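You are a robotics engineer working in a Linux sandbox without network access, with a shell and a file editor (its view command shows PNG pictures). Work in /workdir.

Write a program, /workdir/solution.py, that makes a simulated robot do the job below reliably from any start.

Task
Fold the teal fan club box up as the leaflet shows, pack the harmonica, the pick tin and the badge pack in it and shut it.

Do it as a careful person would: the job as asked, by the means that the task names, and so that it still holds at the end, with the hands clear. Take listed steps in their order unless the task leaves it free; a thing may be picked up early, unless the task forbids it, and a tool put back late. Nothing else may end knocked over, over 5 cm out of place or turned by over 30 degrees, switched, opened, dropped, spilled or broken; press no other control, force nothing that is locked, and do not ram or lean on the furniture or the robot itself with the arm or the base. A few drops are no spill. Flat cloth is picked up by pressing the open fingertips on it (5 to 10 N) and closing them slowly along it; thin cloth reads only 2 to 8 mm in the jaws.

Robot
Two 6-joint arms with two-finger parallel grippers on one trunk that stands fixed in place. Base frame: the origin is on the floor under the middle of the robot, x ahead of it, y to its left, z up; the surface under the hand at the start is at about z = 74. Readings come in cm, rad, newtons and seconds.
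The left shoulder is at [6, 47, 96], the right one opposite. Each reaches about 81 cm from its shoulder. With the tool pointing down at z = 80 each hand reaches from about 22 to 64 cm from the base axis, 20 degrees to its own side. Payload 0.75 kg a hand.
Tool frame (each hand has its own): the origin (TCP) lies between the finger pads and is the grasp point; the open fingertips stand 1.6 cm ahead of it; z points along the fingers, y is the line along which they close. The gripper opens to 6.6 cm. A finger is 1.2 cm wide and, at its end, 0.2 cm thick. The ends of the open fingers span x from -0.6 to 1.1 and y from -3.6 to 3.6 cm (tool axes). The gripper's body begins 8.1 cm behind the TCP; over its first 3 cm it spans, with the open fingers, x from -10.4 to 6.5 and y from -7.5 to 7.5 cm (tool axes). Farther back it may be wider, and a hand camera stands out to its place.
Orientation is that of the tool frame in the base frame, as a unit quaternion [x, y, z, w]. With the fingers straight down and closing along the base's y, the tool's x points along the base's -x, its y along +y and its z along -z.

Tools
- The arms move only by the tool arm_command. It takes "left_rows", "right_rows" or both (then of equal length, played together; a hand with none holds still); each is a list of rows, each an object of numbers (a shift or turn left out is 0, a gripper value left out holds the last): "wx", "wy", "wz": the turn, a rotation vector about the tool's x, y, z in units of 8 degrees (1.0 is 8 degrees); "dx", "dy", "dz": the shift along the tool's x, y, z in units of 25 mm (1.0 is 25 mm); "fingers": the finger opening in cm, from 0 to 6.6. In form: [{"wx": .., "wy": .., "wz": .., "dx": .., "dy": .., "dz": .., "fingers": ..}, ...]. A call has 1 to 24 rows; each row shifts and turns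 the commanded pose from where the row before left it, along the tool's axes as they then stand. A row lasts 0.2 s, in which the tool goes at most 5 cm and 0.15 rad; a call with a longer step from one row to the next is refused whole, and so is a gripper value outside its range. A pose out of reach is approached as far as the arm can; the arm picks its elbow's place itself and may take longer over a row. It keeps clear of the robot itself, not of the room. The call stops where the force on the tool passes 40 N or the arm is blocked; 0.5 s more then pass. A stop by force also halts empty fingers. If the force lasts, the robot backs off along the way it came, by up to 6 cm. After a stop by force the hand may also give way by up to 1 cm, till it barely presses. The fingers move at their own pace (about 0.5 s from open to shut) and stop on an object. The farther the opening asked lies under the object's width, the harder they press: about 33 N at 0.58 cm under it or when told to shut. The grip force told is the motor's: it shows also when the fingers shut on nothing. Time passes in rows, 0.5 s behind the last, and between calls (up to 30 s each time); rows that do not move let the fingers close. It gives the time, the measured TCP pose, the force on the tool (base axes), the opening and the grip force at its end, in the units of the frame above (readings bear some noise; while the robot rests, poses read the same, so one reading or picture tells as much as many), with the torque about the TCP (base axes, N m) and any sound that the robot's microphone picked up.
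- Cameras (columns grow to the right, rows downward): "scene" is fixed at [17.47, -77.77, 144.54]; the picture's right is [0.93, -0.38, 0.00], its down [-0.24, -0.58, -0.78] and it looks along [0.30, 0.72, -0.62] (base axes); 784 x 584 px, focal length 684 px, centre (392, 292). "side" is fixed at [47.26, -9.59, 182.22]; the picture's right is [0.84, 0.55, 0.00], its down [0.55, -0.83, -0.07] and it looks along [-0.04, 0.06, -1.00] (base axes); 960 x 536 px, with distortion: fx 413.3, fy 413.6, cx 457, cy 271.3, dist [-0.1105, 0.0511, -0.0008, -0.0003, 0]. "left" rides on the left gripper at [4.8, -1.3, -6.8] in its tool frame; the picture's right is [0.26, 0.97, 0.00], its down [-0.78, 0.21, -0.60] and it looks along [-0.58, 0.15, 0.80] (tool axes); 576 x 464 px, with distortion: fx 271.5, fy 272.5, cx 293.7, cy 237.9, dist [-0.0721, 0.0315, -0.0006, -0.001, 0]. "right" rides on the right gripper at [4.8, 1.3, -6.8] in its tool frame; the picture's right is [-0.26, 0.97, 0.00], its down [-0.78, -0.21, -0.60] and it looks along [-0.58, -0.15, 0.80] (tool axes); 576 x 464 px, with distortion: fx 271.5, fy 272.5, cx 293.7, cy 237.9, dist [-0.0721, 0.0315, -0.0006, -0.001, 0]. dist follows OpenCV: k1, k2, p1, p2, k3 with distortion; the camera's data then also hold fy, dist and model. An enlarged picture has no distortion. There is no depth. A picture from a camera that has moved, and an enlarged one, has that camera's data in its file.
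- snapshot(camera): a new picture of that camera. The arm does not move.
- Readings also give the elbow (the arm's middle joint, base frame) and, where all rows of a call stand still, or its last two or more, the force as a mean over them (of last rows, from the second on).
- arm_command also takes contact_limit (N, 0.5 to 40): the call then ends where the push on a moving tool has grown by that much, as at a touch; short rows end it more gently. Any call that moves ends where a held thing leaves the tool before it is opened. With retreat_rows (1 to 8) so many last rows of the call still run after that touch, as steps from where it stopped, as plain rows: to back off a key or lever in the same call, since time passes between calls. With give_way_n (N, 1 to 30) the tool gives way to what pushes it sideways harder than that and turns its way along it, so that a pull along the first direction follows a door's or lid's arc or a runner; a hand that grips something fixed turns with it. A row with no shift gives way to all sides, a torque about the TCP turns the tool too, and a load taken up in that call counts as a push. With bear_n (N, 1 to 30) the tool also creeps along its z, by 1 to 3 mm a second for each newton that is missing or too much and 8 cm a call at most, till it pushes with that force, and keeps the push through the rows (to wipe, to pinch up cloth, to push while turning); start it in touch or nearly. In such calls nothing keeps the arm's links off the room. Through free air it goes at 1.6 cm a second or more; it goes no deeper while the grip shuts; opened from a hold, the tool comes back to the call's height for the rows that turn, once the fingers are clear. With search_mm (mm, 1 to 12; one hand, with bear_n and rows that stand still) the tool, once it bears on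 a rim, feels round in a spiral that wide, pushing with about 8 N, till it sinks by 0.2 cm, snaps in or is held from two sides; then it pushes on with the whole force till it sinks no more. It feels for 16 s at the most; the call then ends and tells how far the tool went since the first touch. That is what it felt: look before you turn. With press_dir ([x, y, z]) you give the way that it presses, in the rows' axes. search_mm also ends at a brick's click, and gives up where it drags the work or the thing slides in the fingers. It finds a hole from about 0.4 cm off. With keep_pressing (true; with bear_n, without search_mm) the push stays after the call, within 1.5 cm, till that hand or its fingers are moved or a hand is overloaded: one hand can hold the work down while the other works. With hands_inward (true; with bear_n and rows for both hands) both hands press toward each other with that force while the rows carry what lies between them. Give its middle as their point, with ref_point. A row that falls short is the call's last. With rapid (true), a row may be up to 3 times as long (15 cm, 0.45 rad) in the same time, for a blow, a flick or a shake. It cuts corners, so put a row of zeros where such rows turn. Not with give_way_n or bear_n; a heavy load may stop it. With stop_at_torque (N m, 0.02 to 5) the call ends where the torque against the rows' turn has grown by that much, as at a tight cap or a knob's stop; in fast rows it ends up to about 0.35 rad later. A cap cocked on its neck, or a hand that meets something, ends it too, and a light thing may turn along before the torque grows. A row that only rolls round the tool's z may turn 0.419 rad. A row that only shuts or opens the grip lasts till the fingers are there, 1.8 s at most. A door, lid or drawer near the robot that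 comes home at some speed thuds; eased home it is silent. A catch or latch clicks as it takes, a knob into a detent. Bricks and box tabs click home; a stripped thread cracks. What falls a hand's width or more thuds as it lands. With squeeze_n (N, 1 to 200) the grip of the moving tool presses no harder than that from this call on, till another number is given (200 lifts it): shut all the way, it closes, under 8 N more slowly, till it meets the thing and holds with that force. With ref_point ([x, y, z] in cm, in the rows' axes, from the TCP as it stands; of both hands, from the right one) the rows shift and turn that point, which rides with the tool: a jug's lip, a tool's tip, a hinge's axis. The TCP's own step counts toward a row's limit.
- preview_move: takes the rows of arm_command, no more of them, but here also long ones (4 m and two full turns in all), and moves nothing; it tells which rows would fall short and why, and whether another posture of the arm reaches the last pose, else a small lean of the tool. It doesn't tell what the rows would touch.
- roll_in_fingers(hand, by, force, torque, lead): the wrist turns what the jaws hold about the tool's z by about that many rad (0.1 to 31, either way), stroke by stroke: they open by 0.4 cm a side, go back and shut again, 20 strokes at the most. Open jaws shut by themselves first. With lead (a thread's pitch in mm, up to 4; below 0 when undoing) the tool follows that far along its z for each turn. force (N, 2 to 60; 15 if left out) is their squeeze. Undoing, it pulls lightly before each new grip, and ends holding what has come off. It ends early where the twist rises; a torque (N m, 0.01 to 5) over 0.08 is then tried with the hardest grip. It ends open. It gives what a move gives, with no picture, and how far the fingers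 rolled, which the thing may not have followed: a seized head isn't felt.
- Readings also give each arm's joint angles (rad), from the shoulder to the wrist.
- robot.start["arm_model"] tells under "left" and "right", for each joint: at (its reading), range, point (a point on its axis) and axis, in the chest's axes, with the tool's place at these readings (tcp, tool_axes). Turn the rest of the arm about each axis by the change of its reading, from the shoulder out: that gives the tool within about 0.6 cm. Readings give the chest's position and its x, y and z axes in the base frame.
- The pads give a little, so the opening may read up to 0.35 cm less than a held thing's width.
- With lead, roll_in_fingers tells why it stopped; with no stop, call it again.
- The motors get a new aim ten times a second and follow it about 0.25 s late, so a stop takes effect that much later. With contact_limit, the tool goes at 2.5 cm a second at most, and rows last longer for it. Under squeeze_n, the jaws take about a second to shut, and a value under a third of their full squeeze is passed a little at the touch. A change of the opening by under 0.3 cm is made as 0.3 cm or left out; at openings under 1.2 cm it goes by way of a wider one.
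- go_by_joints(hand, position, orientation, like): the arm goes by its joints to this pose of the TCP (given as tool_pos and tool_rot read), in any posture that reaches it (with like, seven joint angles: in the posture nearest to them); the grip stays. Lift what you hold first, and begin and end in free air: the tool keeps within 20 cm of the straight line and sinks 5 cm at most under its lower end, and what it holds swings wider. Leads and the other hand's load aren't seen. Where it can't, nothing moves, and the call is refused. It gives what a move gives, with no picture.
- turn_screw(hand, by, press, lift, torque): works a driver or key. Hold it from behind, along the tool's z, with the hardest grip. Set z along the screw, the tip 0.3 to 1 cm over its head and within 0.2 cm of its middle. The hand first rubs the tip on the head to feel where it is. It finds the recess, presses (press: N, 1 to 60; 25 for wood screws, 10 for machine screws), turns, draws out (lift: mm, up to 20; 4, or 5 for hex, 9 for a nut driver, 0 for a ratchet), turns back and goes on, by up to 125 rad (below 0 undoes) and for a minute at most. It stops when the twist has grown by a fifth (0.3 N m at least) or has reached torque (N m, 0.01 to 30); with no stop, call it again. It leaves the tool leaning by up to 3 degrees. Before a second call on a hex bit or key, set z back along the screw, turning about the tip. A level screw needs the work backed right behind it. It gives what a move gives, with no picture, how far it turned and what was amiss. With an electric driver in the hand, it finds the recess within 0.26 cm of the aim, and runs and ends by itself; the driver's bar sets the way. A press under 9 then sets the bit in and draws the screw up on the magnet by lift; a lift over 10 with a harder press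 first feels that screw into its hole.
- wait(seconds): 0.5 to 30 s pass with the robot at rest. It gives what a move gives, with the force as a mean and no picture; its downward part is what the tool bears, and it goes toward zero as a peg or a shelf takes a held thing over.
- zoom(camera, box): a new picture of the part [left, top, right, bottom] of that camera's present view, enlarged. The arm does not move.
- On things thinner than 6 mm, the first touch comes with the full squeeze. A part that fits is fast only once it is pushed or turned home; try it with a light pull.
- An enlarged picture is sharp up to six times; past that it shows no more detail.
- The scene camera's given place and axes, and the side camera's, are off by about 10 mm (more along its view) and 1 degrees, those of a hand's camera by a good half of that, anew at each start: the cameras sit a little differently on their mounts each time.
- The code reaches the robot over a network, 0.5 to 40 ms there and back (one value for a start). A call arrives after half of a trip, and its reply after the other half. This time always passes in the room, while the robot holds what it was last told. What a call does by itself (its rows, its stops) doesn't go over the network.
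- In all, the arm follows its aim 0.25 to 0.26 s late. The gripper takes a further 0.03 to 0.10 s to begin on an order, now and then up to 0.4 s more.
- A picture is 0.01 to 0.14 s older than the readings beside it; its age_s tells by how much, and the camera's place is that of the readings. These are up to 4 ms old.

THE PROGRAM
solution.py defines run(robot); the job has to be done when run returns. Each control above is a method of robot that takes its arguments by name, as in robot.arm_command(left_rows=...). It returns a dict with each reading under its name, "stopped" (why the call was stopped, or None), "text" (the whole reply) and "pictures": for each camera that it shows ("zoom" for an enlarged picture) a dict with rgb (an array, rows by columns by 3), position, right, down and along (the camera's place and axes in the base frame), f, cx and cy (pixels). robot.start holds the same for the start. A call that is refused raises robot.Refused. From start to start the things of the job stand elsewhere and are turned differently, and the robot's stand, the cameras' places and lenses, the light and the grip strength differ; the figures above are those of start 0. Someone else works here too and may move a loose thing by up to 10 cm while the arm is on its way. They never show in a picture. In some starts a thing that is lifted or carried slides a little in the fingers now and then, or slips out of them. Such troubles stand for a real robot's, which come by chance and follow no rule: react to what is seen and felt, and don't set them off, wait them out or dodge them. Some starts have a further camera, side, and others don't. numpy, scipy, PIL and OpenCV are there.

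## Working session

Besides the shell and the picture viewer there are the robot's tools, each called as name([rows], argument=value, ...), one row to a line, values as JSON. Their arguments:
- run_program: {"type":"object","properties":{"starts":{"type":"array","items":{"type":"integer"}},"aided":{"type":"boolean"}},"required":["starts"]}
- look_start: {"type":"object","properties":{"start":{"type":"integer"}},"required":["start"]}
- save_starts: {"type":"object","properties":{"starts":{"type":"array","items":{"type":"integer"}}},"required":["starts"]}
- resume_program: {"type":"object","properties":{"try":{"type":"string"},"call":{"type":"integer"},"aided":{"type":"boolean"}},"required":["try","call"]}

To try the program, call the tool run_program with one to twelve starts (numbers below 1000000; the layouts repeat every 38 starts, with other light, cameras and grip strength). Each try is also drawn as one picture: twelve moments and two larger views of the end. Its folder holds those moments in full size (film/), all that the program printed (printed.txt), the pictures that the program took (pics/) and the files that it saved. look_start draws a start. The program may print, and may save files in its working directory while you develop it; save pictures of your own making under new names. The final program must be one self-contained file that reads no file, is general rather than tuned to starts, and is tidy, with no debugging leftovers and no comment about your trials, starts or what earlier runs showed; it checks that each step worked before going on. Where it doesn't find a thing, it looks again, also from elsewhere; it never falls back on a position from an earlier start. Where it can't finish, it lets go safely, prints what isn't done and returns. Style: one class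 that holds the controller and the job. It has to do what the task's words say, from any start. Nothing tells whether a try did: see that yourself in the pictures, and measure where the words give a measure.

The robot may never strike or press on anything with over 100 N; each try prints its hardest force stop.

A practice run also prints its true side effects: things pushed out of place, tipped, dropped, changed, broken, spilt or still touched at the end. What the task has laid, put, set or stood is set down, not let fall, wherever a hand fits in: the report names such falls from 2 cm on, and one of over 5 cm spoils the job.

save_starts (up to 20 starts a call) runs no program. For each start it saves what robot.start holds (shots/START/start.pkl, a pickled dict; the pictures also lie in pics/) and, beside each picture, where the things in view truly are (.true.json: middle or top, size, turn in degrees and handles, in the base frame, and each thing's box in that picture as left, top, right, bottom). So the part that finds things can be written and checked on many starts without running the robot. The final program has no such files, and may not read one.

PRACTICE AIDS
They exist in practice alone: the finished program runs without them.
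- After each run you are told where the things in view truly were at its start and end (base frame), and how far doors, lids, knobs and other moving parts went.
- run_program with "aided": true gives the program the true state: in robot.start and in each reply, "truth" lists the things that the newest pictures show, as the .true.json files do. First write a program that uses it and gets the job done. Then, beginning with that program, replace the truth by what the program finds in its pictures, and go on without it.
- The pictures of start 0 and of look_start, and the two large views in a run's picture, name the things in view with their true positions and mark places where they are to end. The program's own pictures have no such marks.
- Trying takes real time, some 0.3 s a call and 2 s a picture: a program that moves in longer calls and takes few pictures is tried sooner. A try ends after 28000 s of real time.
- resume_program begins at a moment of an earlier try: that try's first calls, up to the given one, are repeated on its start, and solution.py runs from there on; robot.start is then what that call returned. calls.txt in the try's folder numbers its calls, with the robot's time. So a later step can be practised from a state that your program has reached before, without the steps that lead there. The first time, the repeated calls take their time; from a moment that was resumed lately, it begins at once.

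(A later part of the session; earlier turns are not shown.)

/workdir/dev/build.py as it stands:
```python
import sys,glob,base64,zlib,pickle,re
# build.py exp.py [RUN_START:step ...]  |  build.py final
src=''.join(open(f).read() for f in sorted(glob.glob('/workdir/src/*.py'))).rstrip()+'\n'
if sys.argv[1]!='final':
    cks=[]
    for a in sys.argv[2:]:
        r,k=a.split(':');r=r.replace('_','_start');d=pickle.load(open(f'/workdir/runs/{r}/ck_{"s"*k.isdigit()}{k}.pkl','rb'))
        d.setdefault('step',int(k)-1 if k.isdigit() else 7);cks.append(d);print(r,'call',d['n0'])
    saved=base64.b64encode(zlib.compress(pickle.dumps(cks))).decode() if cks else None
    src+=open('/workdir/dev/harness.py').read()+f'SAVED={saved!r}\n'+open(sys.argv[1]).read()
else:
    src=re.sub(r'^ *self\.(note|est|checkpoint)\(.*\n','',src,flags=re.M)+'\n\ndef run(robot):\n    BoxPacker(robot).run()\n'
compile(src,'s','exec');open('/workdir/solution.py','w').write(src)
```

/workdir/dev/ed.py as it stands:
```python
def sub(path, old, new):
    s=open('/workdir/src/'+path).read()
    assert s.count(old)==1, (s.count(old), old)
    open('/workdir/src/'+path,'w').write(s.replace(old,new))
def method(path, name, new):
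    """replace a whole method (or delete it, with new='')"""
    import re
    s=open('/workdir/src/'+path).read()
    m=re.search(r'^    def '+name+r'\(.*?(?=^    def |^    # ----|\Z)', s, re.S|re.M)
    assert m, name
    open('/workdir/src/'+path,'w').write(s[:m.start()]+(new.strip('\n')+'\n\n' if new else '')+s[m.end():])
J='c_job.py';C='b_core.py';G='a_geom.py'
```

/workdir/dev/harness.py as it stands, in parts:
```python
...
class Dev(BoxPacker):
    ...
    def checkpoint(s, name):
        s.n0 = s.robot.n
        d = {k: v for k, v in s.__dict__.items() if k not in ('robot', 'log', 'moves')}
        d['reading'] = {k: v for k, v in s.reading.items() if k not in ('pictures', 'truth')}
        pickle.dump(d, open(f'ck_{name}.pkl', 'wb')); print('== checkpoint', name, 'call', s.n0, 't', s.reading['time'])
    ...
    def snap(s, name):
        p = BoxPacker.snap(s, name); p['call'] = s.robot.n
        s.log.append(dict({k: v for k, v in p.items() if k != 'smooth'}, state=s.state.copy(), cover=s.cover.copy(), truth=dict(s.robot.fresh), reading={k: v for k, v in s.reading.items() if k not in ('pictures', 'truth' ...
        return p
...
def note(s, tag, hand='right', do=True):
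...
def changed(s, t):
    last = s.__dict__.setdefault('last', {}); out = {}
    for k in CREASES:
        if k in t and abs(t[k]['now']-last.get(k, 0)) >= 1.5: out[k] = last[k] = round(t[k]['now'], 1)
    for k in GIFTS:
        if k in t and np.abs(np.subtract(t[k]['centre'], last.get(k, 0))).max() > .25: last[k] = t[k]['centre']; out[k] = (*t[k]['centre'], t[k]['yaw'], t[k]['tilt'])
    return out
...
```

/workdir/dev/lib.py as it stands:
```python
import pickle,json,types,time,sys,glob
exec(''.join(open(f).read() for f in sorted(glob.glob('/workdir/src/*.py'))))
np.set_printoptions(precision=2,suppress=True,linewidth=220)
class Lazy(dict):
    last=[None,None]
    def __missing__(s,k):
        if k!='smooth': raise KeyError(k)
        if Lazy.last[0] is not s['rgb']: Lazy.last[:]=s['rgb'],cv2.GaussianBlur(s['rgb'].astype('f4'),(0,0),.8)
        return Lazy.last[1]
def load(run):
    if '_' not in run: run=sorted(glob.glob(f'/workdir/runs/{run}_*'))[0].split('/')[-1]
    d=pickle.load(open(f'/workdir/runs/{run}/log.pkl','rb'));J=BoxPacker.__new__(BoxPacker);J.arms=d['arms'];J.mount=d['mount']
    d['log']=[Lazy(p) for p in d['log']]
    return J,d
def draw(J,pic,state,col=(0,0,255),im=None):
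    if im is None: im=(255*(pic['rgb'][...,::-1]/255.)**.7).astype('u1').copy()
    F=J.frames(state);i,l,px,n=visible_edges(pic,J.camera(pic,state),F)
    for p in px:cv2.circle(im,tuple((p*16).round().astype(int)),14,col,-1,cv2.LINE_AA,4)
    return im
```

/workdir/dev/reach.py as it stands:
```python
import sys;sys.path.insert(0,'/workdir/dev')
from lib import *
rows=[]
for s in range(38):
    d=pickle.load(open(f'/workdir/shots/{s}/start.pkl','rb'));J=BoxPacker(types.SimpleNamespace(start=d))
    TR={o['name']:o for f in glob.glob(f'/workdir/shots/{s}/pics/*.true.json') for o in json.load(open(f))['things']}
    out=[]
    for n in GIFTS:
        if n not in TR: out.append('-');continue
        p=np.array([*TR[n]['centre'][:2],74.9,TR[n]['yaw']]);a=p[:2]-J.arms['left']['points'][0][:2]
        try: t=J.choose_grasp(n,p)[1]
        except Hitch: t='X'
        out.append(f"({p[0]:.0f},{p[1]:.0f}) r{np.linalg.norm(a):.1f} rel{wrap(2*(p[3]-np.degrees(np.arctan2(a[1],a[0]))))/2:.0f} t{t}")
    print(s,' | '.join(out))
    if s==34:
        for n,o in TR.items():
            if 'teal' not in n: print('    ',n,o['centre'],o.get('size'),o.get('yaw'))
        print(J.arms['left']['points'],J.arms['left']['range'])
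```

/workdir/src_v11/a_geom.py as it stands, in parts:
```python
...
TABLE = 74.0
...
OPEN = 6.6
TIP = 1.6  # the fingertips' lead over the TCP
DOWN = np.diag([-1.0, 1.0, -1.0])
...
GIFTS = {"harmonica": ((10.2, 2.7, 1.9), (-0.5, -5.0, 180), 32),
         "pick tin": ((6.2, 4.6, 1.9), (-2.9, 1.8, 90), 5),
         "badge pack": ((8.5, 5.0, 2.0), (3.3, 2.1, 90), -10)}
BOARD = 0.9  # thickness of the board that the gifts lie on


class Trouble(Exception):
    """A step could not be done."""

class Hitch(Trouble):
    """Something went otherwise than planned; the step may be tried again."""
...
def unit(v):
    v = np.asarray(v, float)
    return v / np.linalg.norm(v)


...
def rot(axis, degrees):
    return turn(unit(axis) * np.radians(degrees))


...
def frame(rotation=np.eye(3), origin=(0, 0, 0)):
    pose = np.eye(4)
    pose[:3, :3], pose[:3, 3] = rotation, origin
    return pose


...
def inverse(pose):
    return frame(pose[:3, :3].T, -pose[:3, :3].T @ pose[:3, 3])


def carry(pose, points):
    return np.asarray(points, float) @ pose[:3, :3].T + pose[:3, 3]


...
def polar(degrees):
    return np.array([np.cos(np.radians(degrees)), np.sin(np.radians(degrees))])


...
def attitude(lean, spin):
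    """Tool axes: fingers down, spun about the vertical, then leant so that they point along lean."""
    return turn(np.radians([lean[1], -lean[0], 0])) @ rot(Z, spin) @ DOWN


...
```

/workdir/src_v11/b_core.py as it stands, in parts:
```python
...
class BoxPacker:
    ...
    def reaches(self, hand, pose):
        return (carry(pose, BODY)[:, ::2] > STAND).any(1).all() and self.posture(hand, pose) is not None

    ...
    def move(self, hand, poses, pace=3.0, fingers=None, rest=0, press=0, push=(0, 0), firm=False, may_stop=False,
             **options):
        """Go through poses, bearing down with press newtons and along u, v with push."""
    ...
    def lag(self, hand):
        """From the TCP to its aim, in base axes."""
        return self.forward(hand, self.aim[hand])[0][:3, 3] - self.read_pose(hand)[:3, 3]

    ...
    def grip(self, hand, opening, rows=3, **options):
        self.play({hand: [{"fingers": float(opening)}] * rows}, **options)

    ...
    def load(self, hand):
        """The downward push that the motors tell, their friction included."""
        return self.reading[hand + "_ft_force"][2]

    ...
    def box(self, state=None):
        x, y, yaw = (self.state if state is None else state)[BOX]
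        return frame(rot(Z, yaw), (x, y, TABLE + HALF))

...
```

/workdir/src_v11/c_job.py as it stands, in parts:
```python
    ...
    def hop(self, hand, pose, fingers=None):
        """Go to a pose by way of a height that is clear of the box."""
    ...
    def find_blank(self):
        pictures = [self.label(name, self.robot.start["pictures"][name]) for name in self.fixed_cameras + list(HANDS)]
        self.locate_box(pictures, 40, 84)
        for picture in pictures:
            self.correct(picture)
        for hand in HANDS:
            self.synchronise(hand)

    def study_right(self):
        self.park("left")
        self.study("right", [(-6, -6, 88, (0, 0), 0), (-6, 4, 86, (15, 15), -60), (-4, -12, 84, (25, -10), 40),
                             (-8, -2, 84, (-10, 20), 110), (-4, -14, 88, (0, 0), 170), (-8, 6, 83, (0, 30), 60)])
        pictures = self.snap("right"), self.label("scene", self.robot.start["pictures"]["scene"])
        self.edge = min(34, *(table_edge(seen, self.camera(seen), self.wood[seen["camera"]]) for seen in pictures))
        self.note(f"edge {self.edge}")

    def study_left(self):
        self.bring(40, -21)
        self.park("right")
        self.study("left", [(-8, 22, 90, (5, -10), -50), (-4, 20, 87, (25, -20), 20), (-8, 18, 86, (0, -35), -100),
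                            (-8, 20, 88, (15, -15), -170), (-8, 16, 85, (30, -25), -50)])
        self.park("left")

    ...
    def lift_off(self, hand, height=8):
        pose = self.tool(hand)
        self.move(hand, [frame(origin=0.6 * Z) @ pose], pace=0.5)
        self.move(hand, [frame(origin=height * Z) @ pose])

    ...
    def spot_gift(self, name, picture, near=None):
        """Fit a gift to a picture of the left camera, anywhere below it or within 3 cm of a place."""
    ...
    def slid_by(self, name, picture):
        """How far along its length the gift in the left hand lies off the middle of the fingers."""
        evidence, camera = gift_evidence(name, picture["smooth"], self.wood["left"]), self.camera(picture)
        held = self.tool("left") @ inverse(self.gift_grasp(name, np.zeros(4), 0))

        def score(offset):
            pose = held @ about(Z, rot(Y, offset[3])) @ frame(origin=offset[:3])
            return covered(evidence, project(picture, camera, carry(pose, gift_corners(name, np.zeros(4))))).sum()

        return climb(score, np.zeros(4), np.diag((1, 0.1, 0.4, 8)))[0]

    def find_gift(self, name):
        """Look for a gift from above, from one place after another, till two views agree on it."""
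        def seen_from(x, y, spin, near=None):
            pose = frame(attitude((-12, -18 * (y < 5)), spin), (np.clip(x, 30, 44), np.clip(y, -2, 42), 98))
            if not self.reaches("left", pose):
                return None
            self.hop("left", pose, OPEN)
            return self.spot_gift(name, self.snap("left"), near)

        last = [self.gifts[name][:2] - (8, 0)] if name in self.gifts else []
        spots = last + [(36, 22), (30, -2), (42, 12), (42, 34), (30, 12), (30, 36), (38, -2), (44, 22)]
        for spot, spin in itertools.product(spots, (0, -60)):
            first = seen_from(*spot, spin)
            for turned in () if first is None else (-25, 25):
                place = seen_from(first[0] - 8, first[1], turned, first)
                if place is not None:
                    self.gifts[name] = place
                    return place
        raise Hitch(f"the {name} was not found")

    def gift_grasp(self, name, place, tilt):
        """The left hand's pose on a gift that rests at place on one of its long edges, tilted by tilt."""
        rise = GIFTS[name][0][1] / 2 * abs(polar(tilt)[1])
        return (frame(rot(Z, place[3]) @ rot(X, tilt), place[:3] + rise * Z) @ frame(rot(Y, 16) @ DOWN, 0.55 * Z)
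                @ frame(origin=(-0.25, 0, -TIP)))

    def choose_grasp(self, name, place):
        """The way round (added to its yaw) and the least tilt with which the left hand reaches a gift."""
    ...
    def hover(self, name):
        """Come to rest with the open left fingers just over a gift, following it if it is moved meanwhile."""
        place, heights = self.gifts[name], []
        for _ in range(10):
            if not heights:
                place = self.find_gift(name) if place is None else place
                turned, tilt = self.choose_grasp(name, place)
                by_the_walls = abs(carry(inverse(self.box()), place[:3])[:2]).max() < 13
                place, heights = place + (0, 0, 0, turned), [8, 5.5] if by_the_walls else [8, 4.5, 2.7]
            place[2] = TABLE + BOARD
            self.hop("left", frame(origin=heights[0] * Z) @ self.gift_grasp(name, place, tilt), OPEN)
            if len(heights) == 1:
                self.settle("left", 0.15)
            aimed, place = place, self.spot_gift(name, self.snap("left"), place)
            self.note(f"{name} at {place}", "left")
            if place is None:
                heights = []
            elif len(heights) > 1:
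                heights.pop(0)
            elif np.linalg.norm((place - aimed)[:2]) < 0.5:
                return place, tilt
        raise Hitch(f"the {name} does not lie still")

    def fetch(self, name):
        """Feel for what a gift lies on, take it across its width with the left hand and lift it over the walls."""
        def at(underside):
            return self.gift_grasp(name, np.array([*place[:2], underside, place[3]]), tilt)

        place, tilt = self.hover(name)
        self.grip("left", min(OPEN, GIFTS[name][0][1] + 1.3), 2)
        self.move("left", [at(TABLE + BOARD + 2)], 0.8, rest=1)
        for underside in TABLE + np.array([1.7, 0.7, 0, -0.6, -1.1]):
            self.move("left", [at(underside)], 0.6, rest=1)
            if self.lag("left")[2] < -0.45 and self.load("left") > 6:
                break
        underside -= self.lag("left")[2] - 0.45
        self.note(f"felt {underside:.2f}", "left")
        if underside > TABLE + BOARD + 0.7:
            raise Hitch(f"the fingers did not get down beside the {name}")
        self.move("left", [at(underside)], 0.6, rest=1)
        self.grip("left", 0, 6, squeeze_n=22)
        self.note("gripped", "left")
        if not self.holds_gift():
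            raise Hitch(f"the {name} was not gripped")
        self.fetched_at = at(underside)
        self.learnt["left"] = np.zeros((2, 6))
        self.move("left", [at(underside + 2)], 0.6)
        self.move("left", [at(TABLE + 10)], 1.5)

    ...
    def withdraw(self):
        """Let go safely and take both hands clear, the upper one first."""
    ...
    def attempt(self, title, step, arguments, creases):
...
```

```bash
cd /workdir && cat > /tmp/e1.py <<'E'
exec(open('/workdir/dev/ed.py').read())
sub(G,'''BOARD = 0.9  # thickness of the board that the gifts lie on
''','''BOARD = 0.9  # thickness of the board that the gifts lie on
# Slants of the hand (across a gift, along it) with which it can grip the gift, and with which it can only touch it.
GRIPS = [(tilt, pitch) for pitch in (16, 30) for tilt in (0, 8, -8)]
TOUCHES = [(sign * tilt, 16) for tilt in (16, 24, 32, 40, 46) for sign in (1, -1)]
''')
sub(J,'''            pose = frame(attitude((-12, -18 * (y < 5)), spin), (np.clip(x, 30, 44), np.clip(y, -2, 42), 98))
            if not self.reaches("left", pose):
                return None
            self.hop("left", pose, OPEN)
            return self.spot_gift(name, self.snap("left"), near)
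''','''            for limit in (44, 40, 36):
                pose = frame(attitude((-12, -18 * (y < 5)), spin), (np.clip(x, 30, limit), np.clip(y, -2, 42), 98))
                if self.reaches("left", pose):
                    self.hop("left", pose, OPEN)
                    return self.spot_gift(name, self.snap("left"), near)
            return None
''')
sub(J,"else (-25, 25):","else (-25, 25, 0):")
method(J,'gift_grasp','''    def gift_grasp(self, name, place, tilt, pitch=16):
        """The left hand's pose on a gift that rests at place on one of its long edges, tilted by tilt."""
        rise = GIFTS[name][0][1] / 2 * abs(polar(tilt)[1])
        return (frame(rot(Z, place[3]) @ rot(X, tilt), place[:3] + rise * Z) @ frame(rot(Y, pitch) @ DOWN, 0.55 * Z)
                @ frame(origin=(-0.25, 0, -TIP)))
''')
method(J,'choose_grasp','''    def choose_grasp(self, name, place, slants):
        """The way round (added to its yaw) and the first slant with which the left hand reaches a gift, or None."""
        def stretch(turned):
            wrist = carry(self.gift_grasp(name, place + (0, 0, 0, turned), 0), (0, 0, -20))
            return abs(np.linalg.norm(wrist - self.arms["left"]["points"][1]) - 40)

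        for slant, turned in itertools.product(slants, sorted((0, 180), key=stretch)):
            grasp = self.gift_grasp(name, place + (0, 0, 0, turned), *slant)
            if all(self.reaches("left", frame(origin=height * Z) @ grasp) for height in (0, 9.2)):
                return turned, slant
        return None
''')
sub(J,'''                turned, tilt = self.choose_grasp(name, place)
                by_the_walls = abs(carry(inverse(self.box()), place[:3])[:2]).max() < 13
                place, heights = place + (0, 0, 0, turned), [8, 5.5] if by_the_walls else [8, 4.5, 2.7]
''','''                choice = self.choose_grasp(name, place, GRIPS + TOUCHES)
                if choice is None:
                    raise Hitch(f"the {name} is out of reach")
                turned, slant = choice
                in_the_open = slant in GRIPS and abs(carry(inverse(self.box()), place[:3])[:2]).max() > 13
                place, heights = place + (0, 0, 0, turned), [8, 4.5, 2.7] if in_the_open else [8, 5.5]
''')
sub(J,"self.gift_grasp(name, place, tilt), OPEN)","self.gift_grasp(name, place, *slant), OPEN)")
sub(J,"                return place, tilt\n","                return place, slant\n")
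sub(J,'''    def fetch(self, name):
''','''    def feel(self, at, heights):
        """Lower the left hand, whose pose at gives, through heights till it bears on something.  Gives the height then."""
        self.move("left", [at(heights[0])], 0.8, rest=1)
        for height in heights[1:]:
            self.move("left", [at(height)], 0.6, rest=1)
            if self.lag("left")[2] < -0.45 and self.load("left") > 6:
                break
        return height - self.lag("left")[2]

    def draw_near(self, name, place, slant):
        """Press the shut left fingertips on a gift and slide it within reach, then back a little, off its neighbour."""
        def at(height, along=0):
            return frame(rotation, (*place[:2] + along * way, height)) @ frame(origin=(-0.25, 0, -TIP))

        rotation = self.gift_grasp(name, place, *slant)[:3, :3]
        inward, across = unit(self.arms["left"]["points"][0, :2] - place[:2]), polar(place[3] + 90)
        way = unit(inward + 2 * (inward @ across) * across)  # the gifts lie side by side along their board
        length = 2 + next((k for k in range(9) if self.choose_grasp(name, place + (*k * way, 0, 0), GRIPS)), 9)
        self.grip("left", 0)
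        top = self.feel(at, TABLE + np.array([4.8, 3.4, 2.6, 1.8, 1.1]))
        self.note(f"top {top:.2f} slant {slant} length {length}", "left")
        for along in (length + 2.5, length):
            self.move("left", [at(top, along)], 0.8, rest=1, press=7)
            self.note(f"drawn {along}", "left")
        self.lift_off("left")

    def fetch(self, name):
''')
sub(J,'''place[3]]), tilt)

        place, tilt = self.hover(name)
        self.grip("left", min(OPEN, GIFTS[name][0][1] + 1.3), 2)
        self.move("left", [at(TABLE + BOARD + 2)], 0.8, rest=1)
        for underside in TABLE + np.array([1.7, 0.7, 0, -0.6, -1.1]):
            self.move("left", [at(underside)], 0.6, rest=1)
            if self.lag("left")[2] < -0.45 and self.load("left") > 6:
                break
        underside -= self.lag("left")[2] - 0.45
        self.note(f"felt {underside:.2f}", "left")
''','''place[3]]), *slant)

        for _ in range(4):
            place, slant = self.hover(name)
            if slant in GRIPS:
                break
            self.draw_near(name, place, slant)
            self.find_gift(name)
        else:
            raise Hitch(f"the {name} could not be brought within reach")
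        self.grip("left", min(OPEN, GIFTS[name][0][1] + 1.3), 2)
        underside = self.feel(at, TABLE + np.array([2.9, 1.7, 0.7, 0, -0.6, -1.1])) + 0.45
        self.note(f"felt {underside:.2f} slant {slant}", "left")
''')
E
python3 /tmp/e1.py && sed -i "s/try: t=J.choose_grasp(n,p)\[1\]/try: t=(J.choose_grasp(n,p,GRIPS+TOUCHES) or 'XX')[1]/" dev/reach.py && python3 dev/reach.py | grep -v "t(0, 16).*t(0, 16).*t(0, 16)" | head -20
cat > dev/far.py <<'E'
VERBOSE=(12,)
def experiment(j):
    j.find_blank(); j.study_right(); j.study_left(); j.step=12
    j.checkpoint('s12')
    for n in GIFTS:
        print('##',n); j.attempt('pack '+n, j.pack, (n,), [])
    j.withdraw(); j.note('end')
E
sed -i "s/    for k in GIFTS:$/    for k in [*GIFTS, 'picking board']:/" dev/harness.py; python3 dev/build.py dev/far.py
```

```text
26 (41,26) r41.2 rel-86 t(0, 16) | (48,22) r49.1 rel-87 t(0, 16) | (57,18) r58.6 rel-88 t(8, 16)
29 (60,24) r59.0 rel17 t(0, 16) | (60,16) r61.8 rel24 t(0, 16) | (59,7) r66.3 rel31 t(0, 30)
33 (50,12) r55.8 rel16 t(0, 16) | (53,20) r54.1 rel8 t(-8, 16) | (56,28) r53.6 rel-3 t(8, 16)
34 (54,26) r52.9 rel-81 t(0, 16) | (62,24) r60.9 rel-82 t(-8, 16) | (71,21) r70.2 rel-83 t(-40, 16)
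     harmonica [54.4, 25.7, 75.8] [10.2, 2.7, 1.9] -105.0
     pick tin [62.2, 23.6, 75.8] [6.2, 4.6, 1.9] -105.0
     badge pack [71.3, 21.1, 75.9] [8.5, 5.0, 2.0] -105.0
[[  6.    47.    91.17]
 [  6.    47.    95.98]
 [ 12.49  39.14 124.82]
 [ 25.2   23.77 126.22]
 [ 31.56  16.08 126.93]
 [ 31.45  16.21 116.45]] [[-3.05  3.05]
 [-1.82  1.22]
 [ 0.03  3.11]
 [-3.05  3.05]
 [-1.83  2.2 ]
 [-3.05  3.05]]
37 (67,18) r67.3 rel-63 t(-24, 16) | (59,18) r60.2 rel-60 t(0, 16) | (49,18) r52.2 rel-55 t(0, 16)
```

run_program(starts=[29,34,37,72,75,110], aided=true)

```text
start 29: the program ran to its end; ended at 428 s after 313 calls; force stops 0; side effects: none; picture: runs/081_start29/film.png
truly, at the start (base frame, cm): teal fan club box middle [46.7, -24.7, 74.1], turned -157.0 degrees; harmonica middle [60.4, 24.2, 75.8], turned 174.0 degrees; teal fan club box inside top [46.7, -24.9, 74.3], turned -157.0 degrees; pick tin middle [59.6, 16.2, 75.8], turned 174.0 degrees; badge pack middle [58.7, 6.8, 75.9], turned 174.0 degrees; teal fan club box right front ear middle [32.5, -18.5, 74.1], turned to -0.0 degrees (shut 90.0, open 0.0); teal fan club box inner wall middle [40.1, -9.2, 74.1], turned to 0.0 degrees (shut 90.0, open 0.0); teal fan club box wall top middle [41.2, -11.8, 74.1], turned to -0.0 degrees (shut 90.0, open 0.0); teal fan club box front wall middle [42.3, -14.4, 74.1], turned to -0.0 degrees (shut 90.0, open 0.0); teal fan club box right side middle [36.8, -28.9, 74.1], turned to -0.0 degrees (shut 90.0, open 0.0); teal fan club box left front ear middle [52.1, -10.2, 74.1], turned to -0.0 degrees (shut 90.0, open 0.0); teal fan club box left side middle [56.5, -20.5, 74.1], turned to -0.0 degrees (shut 90.0, open 0.0); teal fan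 club box right back ear middle [41.2, -39.1, 74.1], turned to 0.0 degrees (shut 90.0, open 0.0); teal fan club box back wall middle [51.0, -35.0, 74.1], turned to -0.0 degrees (shut 90.0, open 0.0); picking board middle [59.5, 14.7, 74.4], turned 174.0 degrees
truly, at the end (base frame, cm): teal fan club box middle [35.9, -10.4, 74.1], turned -157.0 degrees; harmonica middle [37.4, -15.5, 75.2], turned -157.0 degrees; teal fan club box inside top [35.9, -10.6, 74.3], turned -157.0 degrees; pick tin middle [59.8, 16.0, 75.8], turned 174.0 degrees; badge pack middle [58.7, 6.8, 75.9], turned 174.0 degrees; teal fan club box right lid wing middle [35.6, -34.6, 74.2], turned to 0.0 degrees (shut 90.0, open 0.0); teal fan club box right back ear middle [30.4, -24.8, 74.2], turned to 0.2 degrees (shut 90.0, open 0.0); teal fan club box lid middle [44.3, -30.5, 74.1], turned to -0.0 degrees (shut 90.0, open 0.0); teal fan club box back wall middle [40.2, -20.7, 74.1], turned to 0.0 degrees (shut 90.0, open 0.0); teal fan club box right side middle [26.0, -14.5, 74.2], turned to 0.4 degrees (shut 90.0, open 0.0); teal fan club box lid flap middle [48.3, -39.9, 74.2], turned to 0.0 degrees (shut 90.0, open 0.0); teal fan club box left lid wing middle [53.4, -27.1, 74.2], turned to 0.0 degrees (shut 90.0, open 0.0); teal fan club box left back ear middle [50.0, -16.5, 74.2], turned to 0.3 degrees (shut 90.0, open 0.0); teal fan club box inner wall middle [29.4, 5.1, 74.2], turned to 0.1 degrees (shut 90.0, open 0.0); teal fan club box wall top middle [30.4, 2.5, 74.2], turned to 0.1 degrees (shut 90.0, open 0.0); teal fan club box right front ear middle [21.7, -4.2, 74.2], turned to 0.2 degrees (shut 90.0, open 0.0)
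truly, parts that move: teal fan club box right front ear turns from 90 (shut) to 0 (open) degrees: -0 at the start, -0 to 0.2 on the way, 0.2 at the end; teal fan club box inner wall turns from 90 (shut) to 0 (open) degrees: 0 at the start, 0 to 0.1 on the way, 0.1 at the end; teal fan club box wall top turns from 90 (shut) to 0 (open) degrees: -0 at the start, -0 to 0.1 on the way, 0.1 at the end; teal fan club box front wall turns from 90 (shut) to 0 (open) degrees: -0 at the start, -0 to 0.2 on the way, 0.2 at the end; teal fan club box right side turns from 90 (shut) to 0 (open) degrees: -0 at the start, -0 to 0.4 on the way, 0.4 at the end; teal fan club box left front ear turns from 90 (shut) to 0 (open) degrees: -0 at the start, -0 to -0 on the way, -0 at the end; teal fan club box left side turns from 90 (shut) to 0 (open) degrees: -0 at the start, -0 to 0.4 on the way, 0.4 at the end; teal fan club box right back ear turns from 90 (shut) to 0 (open) degrees: 0 at the start, 0 to 0.2 on the way, 0.2 at the end

start 34: the program ran to its end; ended at 355 s after 259 calls; force stops 0; side effects: none; picture: runs/081_start34/film.png
truly, at the start (base frame, cm): teal fan club box middle [46.3, -14.4, 74.1], turned -169.0 degrees; harmonica middle [54.4, 25.7, 75.8], turned -105.0 degrees; teal fan club box inside top [46.4, -14.6, 74.3], turned -169.0 degrees; pick tin middle [62.2, 23.6, 75.8], turned -105.0 degrees; badge pack middle [71.3, 21.1, 75.9], turned -105.0 degrees; teal fan club box right side middle [35.9, -16.5, 74.1], turned to -0.0 degrees (shut 90.0, open 0.0); teal fan club box right front ear middle [33.7, -5.5, 74.1], turned to -0.0 degrees (shut 90.0, open 0.0); teal fan club box front wall middle [44.1, -3.4, 74.1],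 turned to -0.0 degrees (shut 90.0, open 0.0); teal fan club box wall top middle [43.6, -0.6, 74.1], turned to -0.0 degrees (shut 90.0, open 0.0); teal fan club box right back ear middle [38.1, -27.4, 74.1], turned to 0.0 degrees (shut 90.0, open 0.0); teal fan club box inner wall middle [43.0, 2.1, 74.1], turned to 0.0 degrees (shut 90.0, open 0.0); teal fan club box back wall middle [48.5, -25.4, 74.1], turned to -0.0 degrees (shut 90.0, open 0.0); teal fan club box left side middle [56.8, -12.3, 74.1], turned to -0.0 degrees (shut 90.0, open 0.0); teal fan club box left front ear middle [54.6, -1.3, 74.1], turned to -0.0 degrees (shut 90.0, open 0.0); teal fan club box right lid wing middle [41.2, -38.0, 74.1], turned to 0.0 degrees (shut 90.0, open 0.0); teal fan club box left back ear middle [58.9, -23.2, 74.1], turned to 0.0 degrees (shut 90.0, open 0.0)
truly, at the end (base frame, cm): teal fan club box middle [35.2, -10.3, 74.1], turned -165.0 degrees; harmonica middle [35.9, -15.5, 75.2], turned 15.0 degrees; teal fan club box inside top [35.2, -10.5, 74.3], turned -165.0 degrees; pick tin middle [31.9, -9.9, 75.2], turned -75.0 degrees; badge pack middle [71.3, 21.0, 75.9], turned -105.0 degrees; teal fan club box right lid wing middle [31.7, -34.2, 74.2], turned to 0.1 degrees (shut 90.0, open 0.0); teal fan club box right back ear middle [27.8, -23.9, 74.2], turned to 0.5 degrees (shut 90.0, open 0.0); teal fan club box lid middle [40.9, -31.4, 74.2], turned to -0.0 degrees (shut 90.0, open 0.0); teal fan club box back wall middle [38.1, -21.1, 74.2], turned to 0.0 degrees (shut 90.0, open 0.0); teal fan club box lid flap middle [43.6, -41.2, 74.2], turned to 0.0 degrees (shut 90.0, open 0.0); teal fan club box right side middle [24.9, -13.1, 74.2], turned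 to 0.5 degrees (shut 90.0, open 0.0); teal fan club box left lid wing middle [50.3, -29.2, 74.2], turned to 0.1 degrees (shut 90.0, open 0.0); teal fan club box left back ear middle [48.4, -18.3, 74.2], turned to 0.3 degrees (shut 90.0, open 0.0); teal fan club box inner wall middle [30.8, 5.9, 74.2], turned to 0.0 degrees (shut 90.0, open 0.0); teal fan club box wall top middle [31.5, 3.2, 74.2], turned to -0.0 degrees (shut 90.0, open 0.0); teal fan club box left side middle [45.5, -7.5, 74.2], turned to 0.4 degrees (shut 90.0, open 0.0)
truly, parts that move: teal fan club box right side turns from 90 (shut) to 0 (open) degrees: -0 at the start, -0 to 0.5 on the way, 0.5 at the end; teal fan club box right front ear turns from 90 (shut) to 0 (open) degrees: -0 at the start, -0.1 to -0 on the way, -0.1 at the end; teal fan club box front wall turns from 90 (shut) to 0 (open) degrees: -0 at the start, -0 to 0.3 on the way, 0 at the end; teal fan club box wall top turns from 90 (shut) to 0 (open) degrees: -0 at the start, -0 to -0 on the way, -0 at the end; teal fan club box right back ear turns from 90 (shut) to 0 (open) degrees: 0 at the start, 0 to 0.5 on the way, 0.5 at the end; teal fan club box inner wall turns from 90 (shut) to 0 (open) degrees: 0 at the start, 0 to 0 on the way, 0 at the end; teal fan club box back wall turns from 90 (shut) to 0 (open) degrees: -0 at the start, -0 to 0.1 on the way, 0 at the end; teal fan club box left side turns from 90 (shut) to 0 (open) degrees: -0 at the start, -0 to 0.4 on the way, 0.4 at the end

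start 37: the program ran to its end; ended at 429 s after 325 calls; force stops 0; side effects: none; picture: runs/081_start37/film.png
truly, at the start (base frame, cm): teal fan club box middle [45.4, -16.7, 74.1], turned 153.0 degrees; harmonica middle [66.7, 18.0, 75.8], turned 91.0 degrees; teal fan club box inside top [45.3, -16.8, 74.3], turned 153.0 degrees; pick tin middle [58.7, 17.8, 75.8], turned 91.0 degrees; badge pack middle [49.2, 17.6, 75.9], turned 91.0 degrees; teal fan club box right side middle [35.9, -11.8, 74.1], turned to -0.0 degrees (shut 90.0, open 0.0); teal fan club box right back ear middle [30.9, -21.7, 74.1], turned to 0.0 degrees (shut 90.0, open 0.0); teal fan club box right front ear middle [41.0, -1.8, 74.1], turned to -0.0 degrees (shut 90.0, open 0.0); teal fan club box back wall middle [40.3, -26.6, 74.1], turned to -0.0 degrees (shut 90.0, open 0.0); teal fan club box front wall middle [50.5, -6.7, 74.1], turned to -0.0 degrees (shut 90.0, open 0.0); teal fan club box wall top middle [51.8, -4.2, 74.1], turned to -0.0 degrees (shut 90.0, open 0.0); teal fan club box right lid wing middle [26.7, -32.0, 74.1], turned to 0.0 degrees (shut 90.0, open 0.0); teal fan club box inner wall middle [53.1, -1.7, 74.1], turned to -0.0 degrees (shut 90.0, open 0.0); teal fan club box left side middle [54.9, -21.6, 74.1], turned to -0.0 degrees (shut 90.0, open 0.0); teal fan club box lid middle [35.5, -36.1, 74.1], turned to 0.0 degrees (shut 90.0, open 0.0); teal fan club box left back ear middle [49.8, -31.5, 74.1], turned to 0.0 degrees (shut 90.0, open 0.0)
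truly, at the end (base frame, cm): teal fan club box middle [36.1, -10.4, 74.1], turned 155.0 degrees; harmonica middle [33.8, -14.6, 75.2], turned 154.0 degrees; teal fan club box inside top [36.0, -10.5, 74.3], turned 155.0 degrees; pick tin middle [33.8, -7.1, 75.2], turned 68.0 degrees; badge pack middle [39.7, -9.5, 75.3], turned 67.0 degrees; teal fan club box lid middle [27.0, -30.2, 74.1], turned to -0.0 degrees (shut 90.0, open 0.0); teal fan club box left lid wing middle [35.6, -34.5, 74.2], turned to 0.0 degrees (shut 90.0, open 0.0); teal fan club box lid flap middle [22.7, -39.5, 74.2], turned to 0.0 degrees (shut 90.0, open 0.0); teal fan club box back wall middle [31.4, -20.5, 74.1], turned to 0.0 degrees (shut 90.0, open 0.0); teal fan club box left back ear middle [41.1, -24.9, 74.2], turned to 0.3 degrees (shut 90.0, open 0.0); teal fan club box right lid wing middle [18.1, -26.5, 74.2], turned to 0.0 degrees (shut 90.0, open 0.0); teal fan club box right back ear middle [21.7, -16.0, 74.2], turned to 0.3 degrees (shut 90.0, open 0.0); teal fan club box left side middle [45.8, -14.8, 74.2], turned to 0.4 degrees (shut 90.0, open 0.0); teal fan club box right side middle [26.4, -5.9, 74.2], turned to 0.4 degrees (shut 90.0, open 0.0); teal fan club box right front ear middle [31.1, 4.3, 74.2], turned to -0.0 degrees (shut 90.0, open 0.0); teal fan club box inner wall middle [43.1, 4.9, 74.2], turned to 0.0 degrees (shut 90.0, open 0.0)
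truly, parts that move: teal fan club box right side turns from 90 (shut) to 0 (open) degrees: -0 at the start, -0 to 0.4 on the way, 0.4 at the end; teal fan club box right back ear turns from 90 (shut) to 0 (open) degrees: 0 at the start, 0 to 0.3 on the way, 0.3 at the end; teal fan club box right front ear turns from 90 (shut) to 0 (open) degrees: -0 at the start, -0 to -0 on the way, -0 at the end; teal fan club box back wall turns from 90 (shut) to 0 (open) degrees: -0 at the start, -0 to 0.1 on the way, 0 at the end; teal fan club box front wall turns from 90 (shut) to 0 (open) degrees: -0 at the start, -0 to 0.2 on the way, 0.2 at the end; teal fan club box wall top turns from 90 (shut) to 0 (open) degrees: -0 at the start, -0 to -0 on the way, -0 at the end; teal fan club box right lid wing turns from 90 (shut) to 0 (open) degrees: 0 at the start, 0 to 0 on the way, 0 at the end; teal fan club box inner wall turns from 90 (shut) to 0 (open) degrees: -0 at the start, -0 to -0 on the way, 0 at the end

start 72: the program ran to its end; ended at 371 s after 265 calls; force stops 0; side effects: none; picture: runs/081_start72/film.png
truly, at the start (base frame, cm): teal fan club box middle [46.3, -14.4, 74.1], turned -169.0 degrees; harmonica middle [54.4, 25.7, 75.8], turned -105.0 degrees; teal fan club box inside top [46.4, -14.5, 74.3], turned -169.0 degrees; pick tin middle [62.2, 23.6, 75.8], turned -105.0 degrees; badge pack middle [71.3, 21.1, 75.9], turned -105.0 degrees; teal fan club box inner wall middle [43.0, 2.1, 74.1], turned to 0.0 degrees (shut 90.0, open 0.0); teal fan club box right front ear middle [33.7, -5.4, 74.1], turned to -0.0 degrees (shut 90.0, open 0.0); teal fan club box wall top middle [43.6, -0.6, 74.1], turned to -0.0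 degrees (shut 90.0, open 0.0); picking board middle [63.6, 23.2, 74.4], turned -105.0 degrees; teal fan club box right side middle [35.9, -16.5, 74.1], turned to -0.0 degrees (shut 90.0, open 0.0); teal fan club box front wall middle [44.1, -3.4, 74.1], turned to -0.0 degrees (shut 90.0, open 0.0); teal fan club box left front ear middle [54.6, -1.3, 74.1], turned to -0.0 degrees (shut 90.0, open 0.0); teal fan club box right back ear middle [38.1, -27.4, 74.1], turned to 0.0 degrees (shut 90.0, open 0.0); teal fan club box back wall middle [48.5, -25.3, 74.1], turned to -0.0 degrees (shut 90.0, open 0.0)
truly, at the end (base frame, cm): teal fan club box middle [34.8, -10.9, 74.1], turned -164.0 degrees; harmonica middle [35.0, -15.8, 75.2], turned 15.0 degrees; teal fan club box inside top [34.8, -11.0, 74.3], turned -164.0 degrees; pick tin middle [31.4, -10.3, 75.2], turned -74.0 degrees; badge pack middle [71.3, 21.1, 75.9], turned -105.0 degrees; teal fan club box right lid wing middle [31.8, -34.8, 74.2], turned to 0.1 degrees (shut 90.0, open 0.0); teal fan club box right back ear middle [27.7, -24.5, 74.2], turned to 0.3 degrees (shut 90.0, open 0.0); teal fan club box lid middle [40.9, -31.8, 74.1], turned to -0.0 degrees (shut 90.0, open 0.0); teal fan club box back wall middle [37.9, -21.6, 74.1], turned to 0.0 degrees (shut 90.0, open 0.0); teal fan club box lid flap middle [43.8, -41.6, 74.2], turned to 0.0 degrees (shut 90.0, open 0.0); teal fan club box right side middle [24.5, -13.9, 74.2], turned to 0.3 degrees (shut 90.0, open 0.0); teal fan club box left lid wing middle [50.3, -29.4, 74.2], turned to 0.0 degrees (shut 90.0, open 0.0); teal fan club box left back ear middle [48.1, -18.5, 74.2], turned to 0.3 degrees (shut 90.0, open 0.0); teal fan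 club box inner wall middle [30.0, 5.3, 74.2], turned to 0.0 degrees (shut 90.0, open 0.0); teal fan club box wall top middle [30.8, 2.6, 74.2], turned to 0.0 degrees (shut 90.0, open 0.0); teal fan club box left side middle [45.0, -7.8, 74.2], turned to 0.4 degrees (shut 90.0, open 0.0)
truly, parts that move: teal fan club box inner wall turns from 90 (shut) to 0 (open) degrees: 0 at the start, 0 to 0 on the way, 0 at the end; teal fan club box right front ear turns from 90 (shut) to 0 (open) degrees: -0 at the start, -0 to -0 on the way, -0 at the end; teal fan club box wall top turns from 90 (shut) to 0 (open) degrees: -0 at the start, -0 to -0 on the way, 0 at the end; teal fan club box right side turns from 90 (shut) to 0 (open) degrees: -0 at the start, -0 to 0.3 on the way, 0.3 at the end; teal fan club box front wall turns from 90 (shut) to 0 (open) degrees: -0 at the start, -0 to 0.2 on the way, 0.1 at the end; teal fan club box left front ear turns from 90 (shut) to 0 (open) degrees: -0 at the start, -0 to 0.2 on the way, 0.2 at the end; teal fan club box right back ear turns from 90 (shut) to 0 (open) degrees: 0 at the start, 0 to 0.3 on the way, 0.3 at the end; teal fan club box back wall turns from 90 (shut) to 0 (open) degrees: -0 at the start, -0 to 0.2 on the way, 0 at the end

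start 75: the program ran to its end; ended at 429 s after 286 calls; force stops 0; side effects: none; picture: runs/081_start75/film.png
truly, at the start (base frame, cm): teal fan club box middle [45.4, -16.7, 74.1], turned 153.0 degrees; harmonica middle [66.7, 18.0, 75.8], turned 91.0 degrees; teal fan club box inside top [45.3, -16.8, 74.3], turned 153.0 degrees; pick tin middle [58.7, 17.8, 75.8], turned 91.0 degrees; badge pack middle [49.2, 17.6, 75.9], turned 91.0 degrees; teal fan club box right side middle [35.9, -11.8, 74.1], turned to -0.0 degrees (shut 90.0, open 0.0); teal fan club box right front ear middle [41.0, -1.8, 74.1], turned to -0.0 degrees (shut 90.0, open 0.0); teal fan club box right back ear middle [30.9, -21.7, 74.1], turned to 0.0 degrees (shut 90.0, open 0.0); teal fan club box front wall middle [50.5, -6.7, 74.1], turned to -0.0 degrees (shut 90.0, open 0.0); teal fan club box back wall middle [40.3, -26.6, 74.1], turned to -0.0 degrees (shut 90.0, open 0.0); teal fan club box wall top middle [51.8, -4.2, 74.1], turned to -0.0 degrees (shut 90.0, open 0.0); teal fan club box inner wall middle [53.1, -1.7, 74.1], turned to -0.0 degrees (shut 90.0, open 0.0); teal fan club box right lid wing middle [26.7, -32.0, 74.1], turned to 0.0 degrees (shut 90.0, open 0.0); teal fan club box left side middle [54.9, -21.6, 74.1], turned to -0.0 degrees (shut 90.0, open 0.0); teal fan club box lid middle [35.5, -36.1, 74.1], turned to 0.0 degrees (shut 90.0, open 0.0); teal fan club box left front ear middle [60.0, -11.5, 74.1], turned to -0.0 degrees (shut 90.0, open 0.0)
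truly, at the end (base frame, cm): teal fan club box middle [36.0, -10.6, 74.1], turned 157.0 degrees; harmonica middle [66.7, 18.0, 75.8], turned 91.0 degrees; teal fan club box inside top [35.9, -10.8, 74.3], turned 157.0 degrees; pick tin middle [58.7, 17.8, 75.8], turned 91.0 degrees; badge pack middle [49.2, 17.6, 75.9], turned 91.0 degrees; teal fan club box lid middle [27.3, -30.6, 74.2], turned to -0.0 degrees (shut 90.0, open 0.0); teal fan club box left lid wing middle [36.0, -34.8, 74.2], turned to 0.0 degrees (shut 90.0, open 0.0); teal fan club box back wall middle [31.6, -20.9, 74.2], turned to 0.0 degrees (shut 90.0, open 0.0); teal fan club box lid flap middle [23.3, -40.0, 74.1], turned to 0.0 degrees (shut 90.0, open 0.0); teal fan club box right lid wing middle [18.3, -27.1, 74.2], turned to 0.0 degrees (shut 90.0, open 0.0); teal fan club box left back ear middle [41.3, -25.1, 74.2], turned to 0.3 degrees (shut 90.0, open 0.0); teal fan club box right back ear middle [21.8, -16.6, 74.2], turned to 0.3 degrees (shut 90.0, open 0.0); teal fan club box left side middle [45.8, -14.9, 74.2], turned to 0.4 degrees (shut 90.0, open 0.0); teal fan club box right side middle [26.2, -6.4, 74.2], turned to 0.3 degrees (shut 90.0, open 0.0); teal fan club box right front ear middle [30.7, 3.9, 74.2], turned to -0.0 degrees (shut 90.0, open 0.0); teal fan club box inner wall middle [42.7, 4.8, 74.2], turned to -0.0 degrees (shut 90.0, open 0.0)
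truly, parts that move: teal fan club box right side turns from 90 (shut) to 0 (open) degrees: -0 at the start, -0 to 0.3 on the way, 0.3 at the end; teal fan club box right front ear turns from 90 (shut) to 0 (open) degrees: -0 at the start, -0 to -0 on the way, -0 at the end; teal fan club box right back ear turns from 90 (shut) to 0 (open) degrees: 0 at the start, 0 to 0.3 on the way, 0.3 at the end; teal fan club box front wall turns from 90 (shut) to 0 (open) degrees: -0 at the start, -0 to 0.2 on the way, 0.2 at the end; teal fan club box back wall turns from 90 (shut) to 0 (open) degrees: -0 at the start, -0 to 0.1 on the way, 0 at the end; teal fan club box wall top turns from 90 (shut) to 0 (open) degrees: -0 at the start, -0 to -0 on the way, -0 at the end; teal fan club box inner wall turns from 90 (shut) to 0 (open) degrees: -0 at the start, -0 to -0 on the way, -0 at the end; teal fan club box right lid wing turns from 90 (shut) to 0 (open) degrees: 0 at the start, 0 to 0 on the way, 0 at the end

start 110: the program ran to its end; ended at 437 s after 287 calls; force stops 0; side effects: none; picture: runs/081_start110/film.png
truly, at the start (base frame, cm): teal fan club box middle [46.3, -14.4, 74.1], turned -169.0 degrees; harmonica middle [54.4, 25.7, 75.8], turned -105.0 degrees; teal fan club box inside top [46.4, -14.6, 74.3], turned -169.0 degrees; pick tin middle [62.2, 23.6, 75.8], turned -105.0 degrees; badge pack middle [71.3, 21.1, 75.9], turned -105.0 degrees; teal fan club box right side middle [35.9, -16.5, 74.1], turned to -0.0 degrees (shut 90.0, open 0.0); teal fan club box right front ear middle [33.7, -5.5, 74.1], turned to -0.0 degrees (shut 90.0, open 0.0); teal fan club box right back ear middle [38.1, -27.4, 74.1], turned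 to 0.0 degrees (shut 90.0, open 0.0); teal fan club box front wall middle [44.1, -3.4, 74.1], turned to -0.0 degrees (shut 90.0, open 0.0); teal fan club box wall top middle [43.6, -0.6, 74.1], turned to -0.0 degrees (shut 90.0, open 0.0); teal fan club box inner wall middle [43.0, 2.1, 74.1], turned to 0.0 degrees (shut 90.0, open 0.0); teal fan club box back wall middle [48.5, -25.4, 74.1], turned to -0.0 degrees (shut 90.0, open 0.0); teal fan club box left side middle [56.8, -12.3, 74.1], turned to -0.0 degrees (shut 90.0, open 0.0); teal fan club box left front ear middle [54.6, -1.3, 74.1], turned to -0.0 degrees (shut 90.0, open 0.0); teal fan club box right lid wing middle [41.2, -38.0, 74.1], turned to 0.0 degrees (shut 90.0, open 0.0); teal fan club box left back ear middle [58.9, -23.2, 74.1], turned to 0.0 degrees (shut 90.0, open 0.0)
truly, at the end (base frame, cm): teal fan club box middle [35.3, -10.7, 74.1], turned -167.0 degrees; harmonica middle [54.4, 25.7, 75.8], turned -105.0 degrees; teal fan club box inside top [35.3, -10.9, 74.3], turned -167.0 degrees; pick tin middle [62.2, 23.6, 75.8], turned -105.0 degrees; badge pack middle [71.3, 21.1, 75.9], turned -105.0 degrees; teal fan club box right lid wing middle [31.0, -34.5, 74.2], turned to 0.2 degrees (shut 90.0, open 0.0); teal fan club box right back ear middle [27.5, -24.0, 74.2], turned to 0.4 degrees (shut 90.0, open 0.0); teal fan club box lid middle [40.3, -31.9, 74.2], turned to -0.0 degrees (shut 90.0, open 0.0); teal fan club box back wall middle [37.9, -21.6, 74.2], turned to 0.0 degrees (shut 90.0, open 0.0); teal fan club box lid flap middle [42.7, -41.9, 74.2], turned to 0.0 degrees (shut 90.0, open 0.0); teal fan club box right side middle [24.9, -13.2, 74.2], turned to 0.4 degrees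 (shut 90.0, open 0.0); teal fan club box left lid wing middle [49.8, -30.0, 74.2], turned to 0.1 degrees (shut 90.0, open 0.0); teal fan club box left back ear middle [48.2, -19.1, 74.2], turned to 0.3 degrees (shut 90.0, open 0.0); teal fan club box inner wall middle [31.4, 5.6, 74.2], turned to 0.0 degrees (shut 90.0, open 0.0); teal fan club box left side middle [45.7, -8.2, 74.2], turned to 0.4 degrees (shut 90.0, open 0.0); teal fan club box wall top middle [32.0, 2.9, 74.2], turned to -0.0 degrees (shut 90.0, open 0.0)
truly, parts that move: teal fan club box right side turns from 90 (shut) to 0 (open) degrees: -0 at the start, -0 to 0.4 on the way, 0.4 at the end; teal fan club box right front ear turns from 90 (shut) to 0 (open) degrees: -0 at the start, -0 to -0 on the way, -0 at the end; teal fan club box right back ear turns from 90 (shut) to 0 (open) degrees: 0 at the start, 0 to 0.4 on the way, 0.4 at the end; teal fan club box front wall turns from 90 (shut) to 0 (open) degrees: -0 at the start, -0 to 0.1 on the way, 0.1 at the end; teal fan club box wall top turns from 90 (shut) to 0 (open) degrees: -0 at the start, -0 to -0 on the way, -0 at the end; teal fan club box inner wall turns from 90 (shut) to 0 (open) degrees: 0 at the start, 0 to 0 on the way, 0 at the end; teal fan club box back wall turns from 90 (shut) to 0 (open) degrees: -0 at the start, -0 to 0.1 on the way, 0 at the end; teal fan club box left side turns from 90 (shut) to 0 (open) degrees: -0 at the start, -0 to 0.5 on the way, 0.4 at the end
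```

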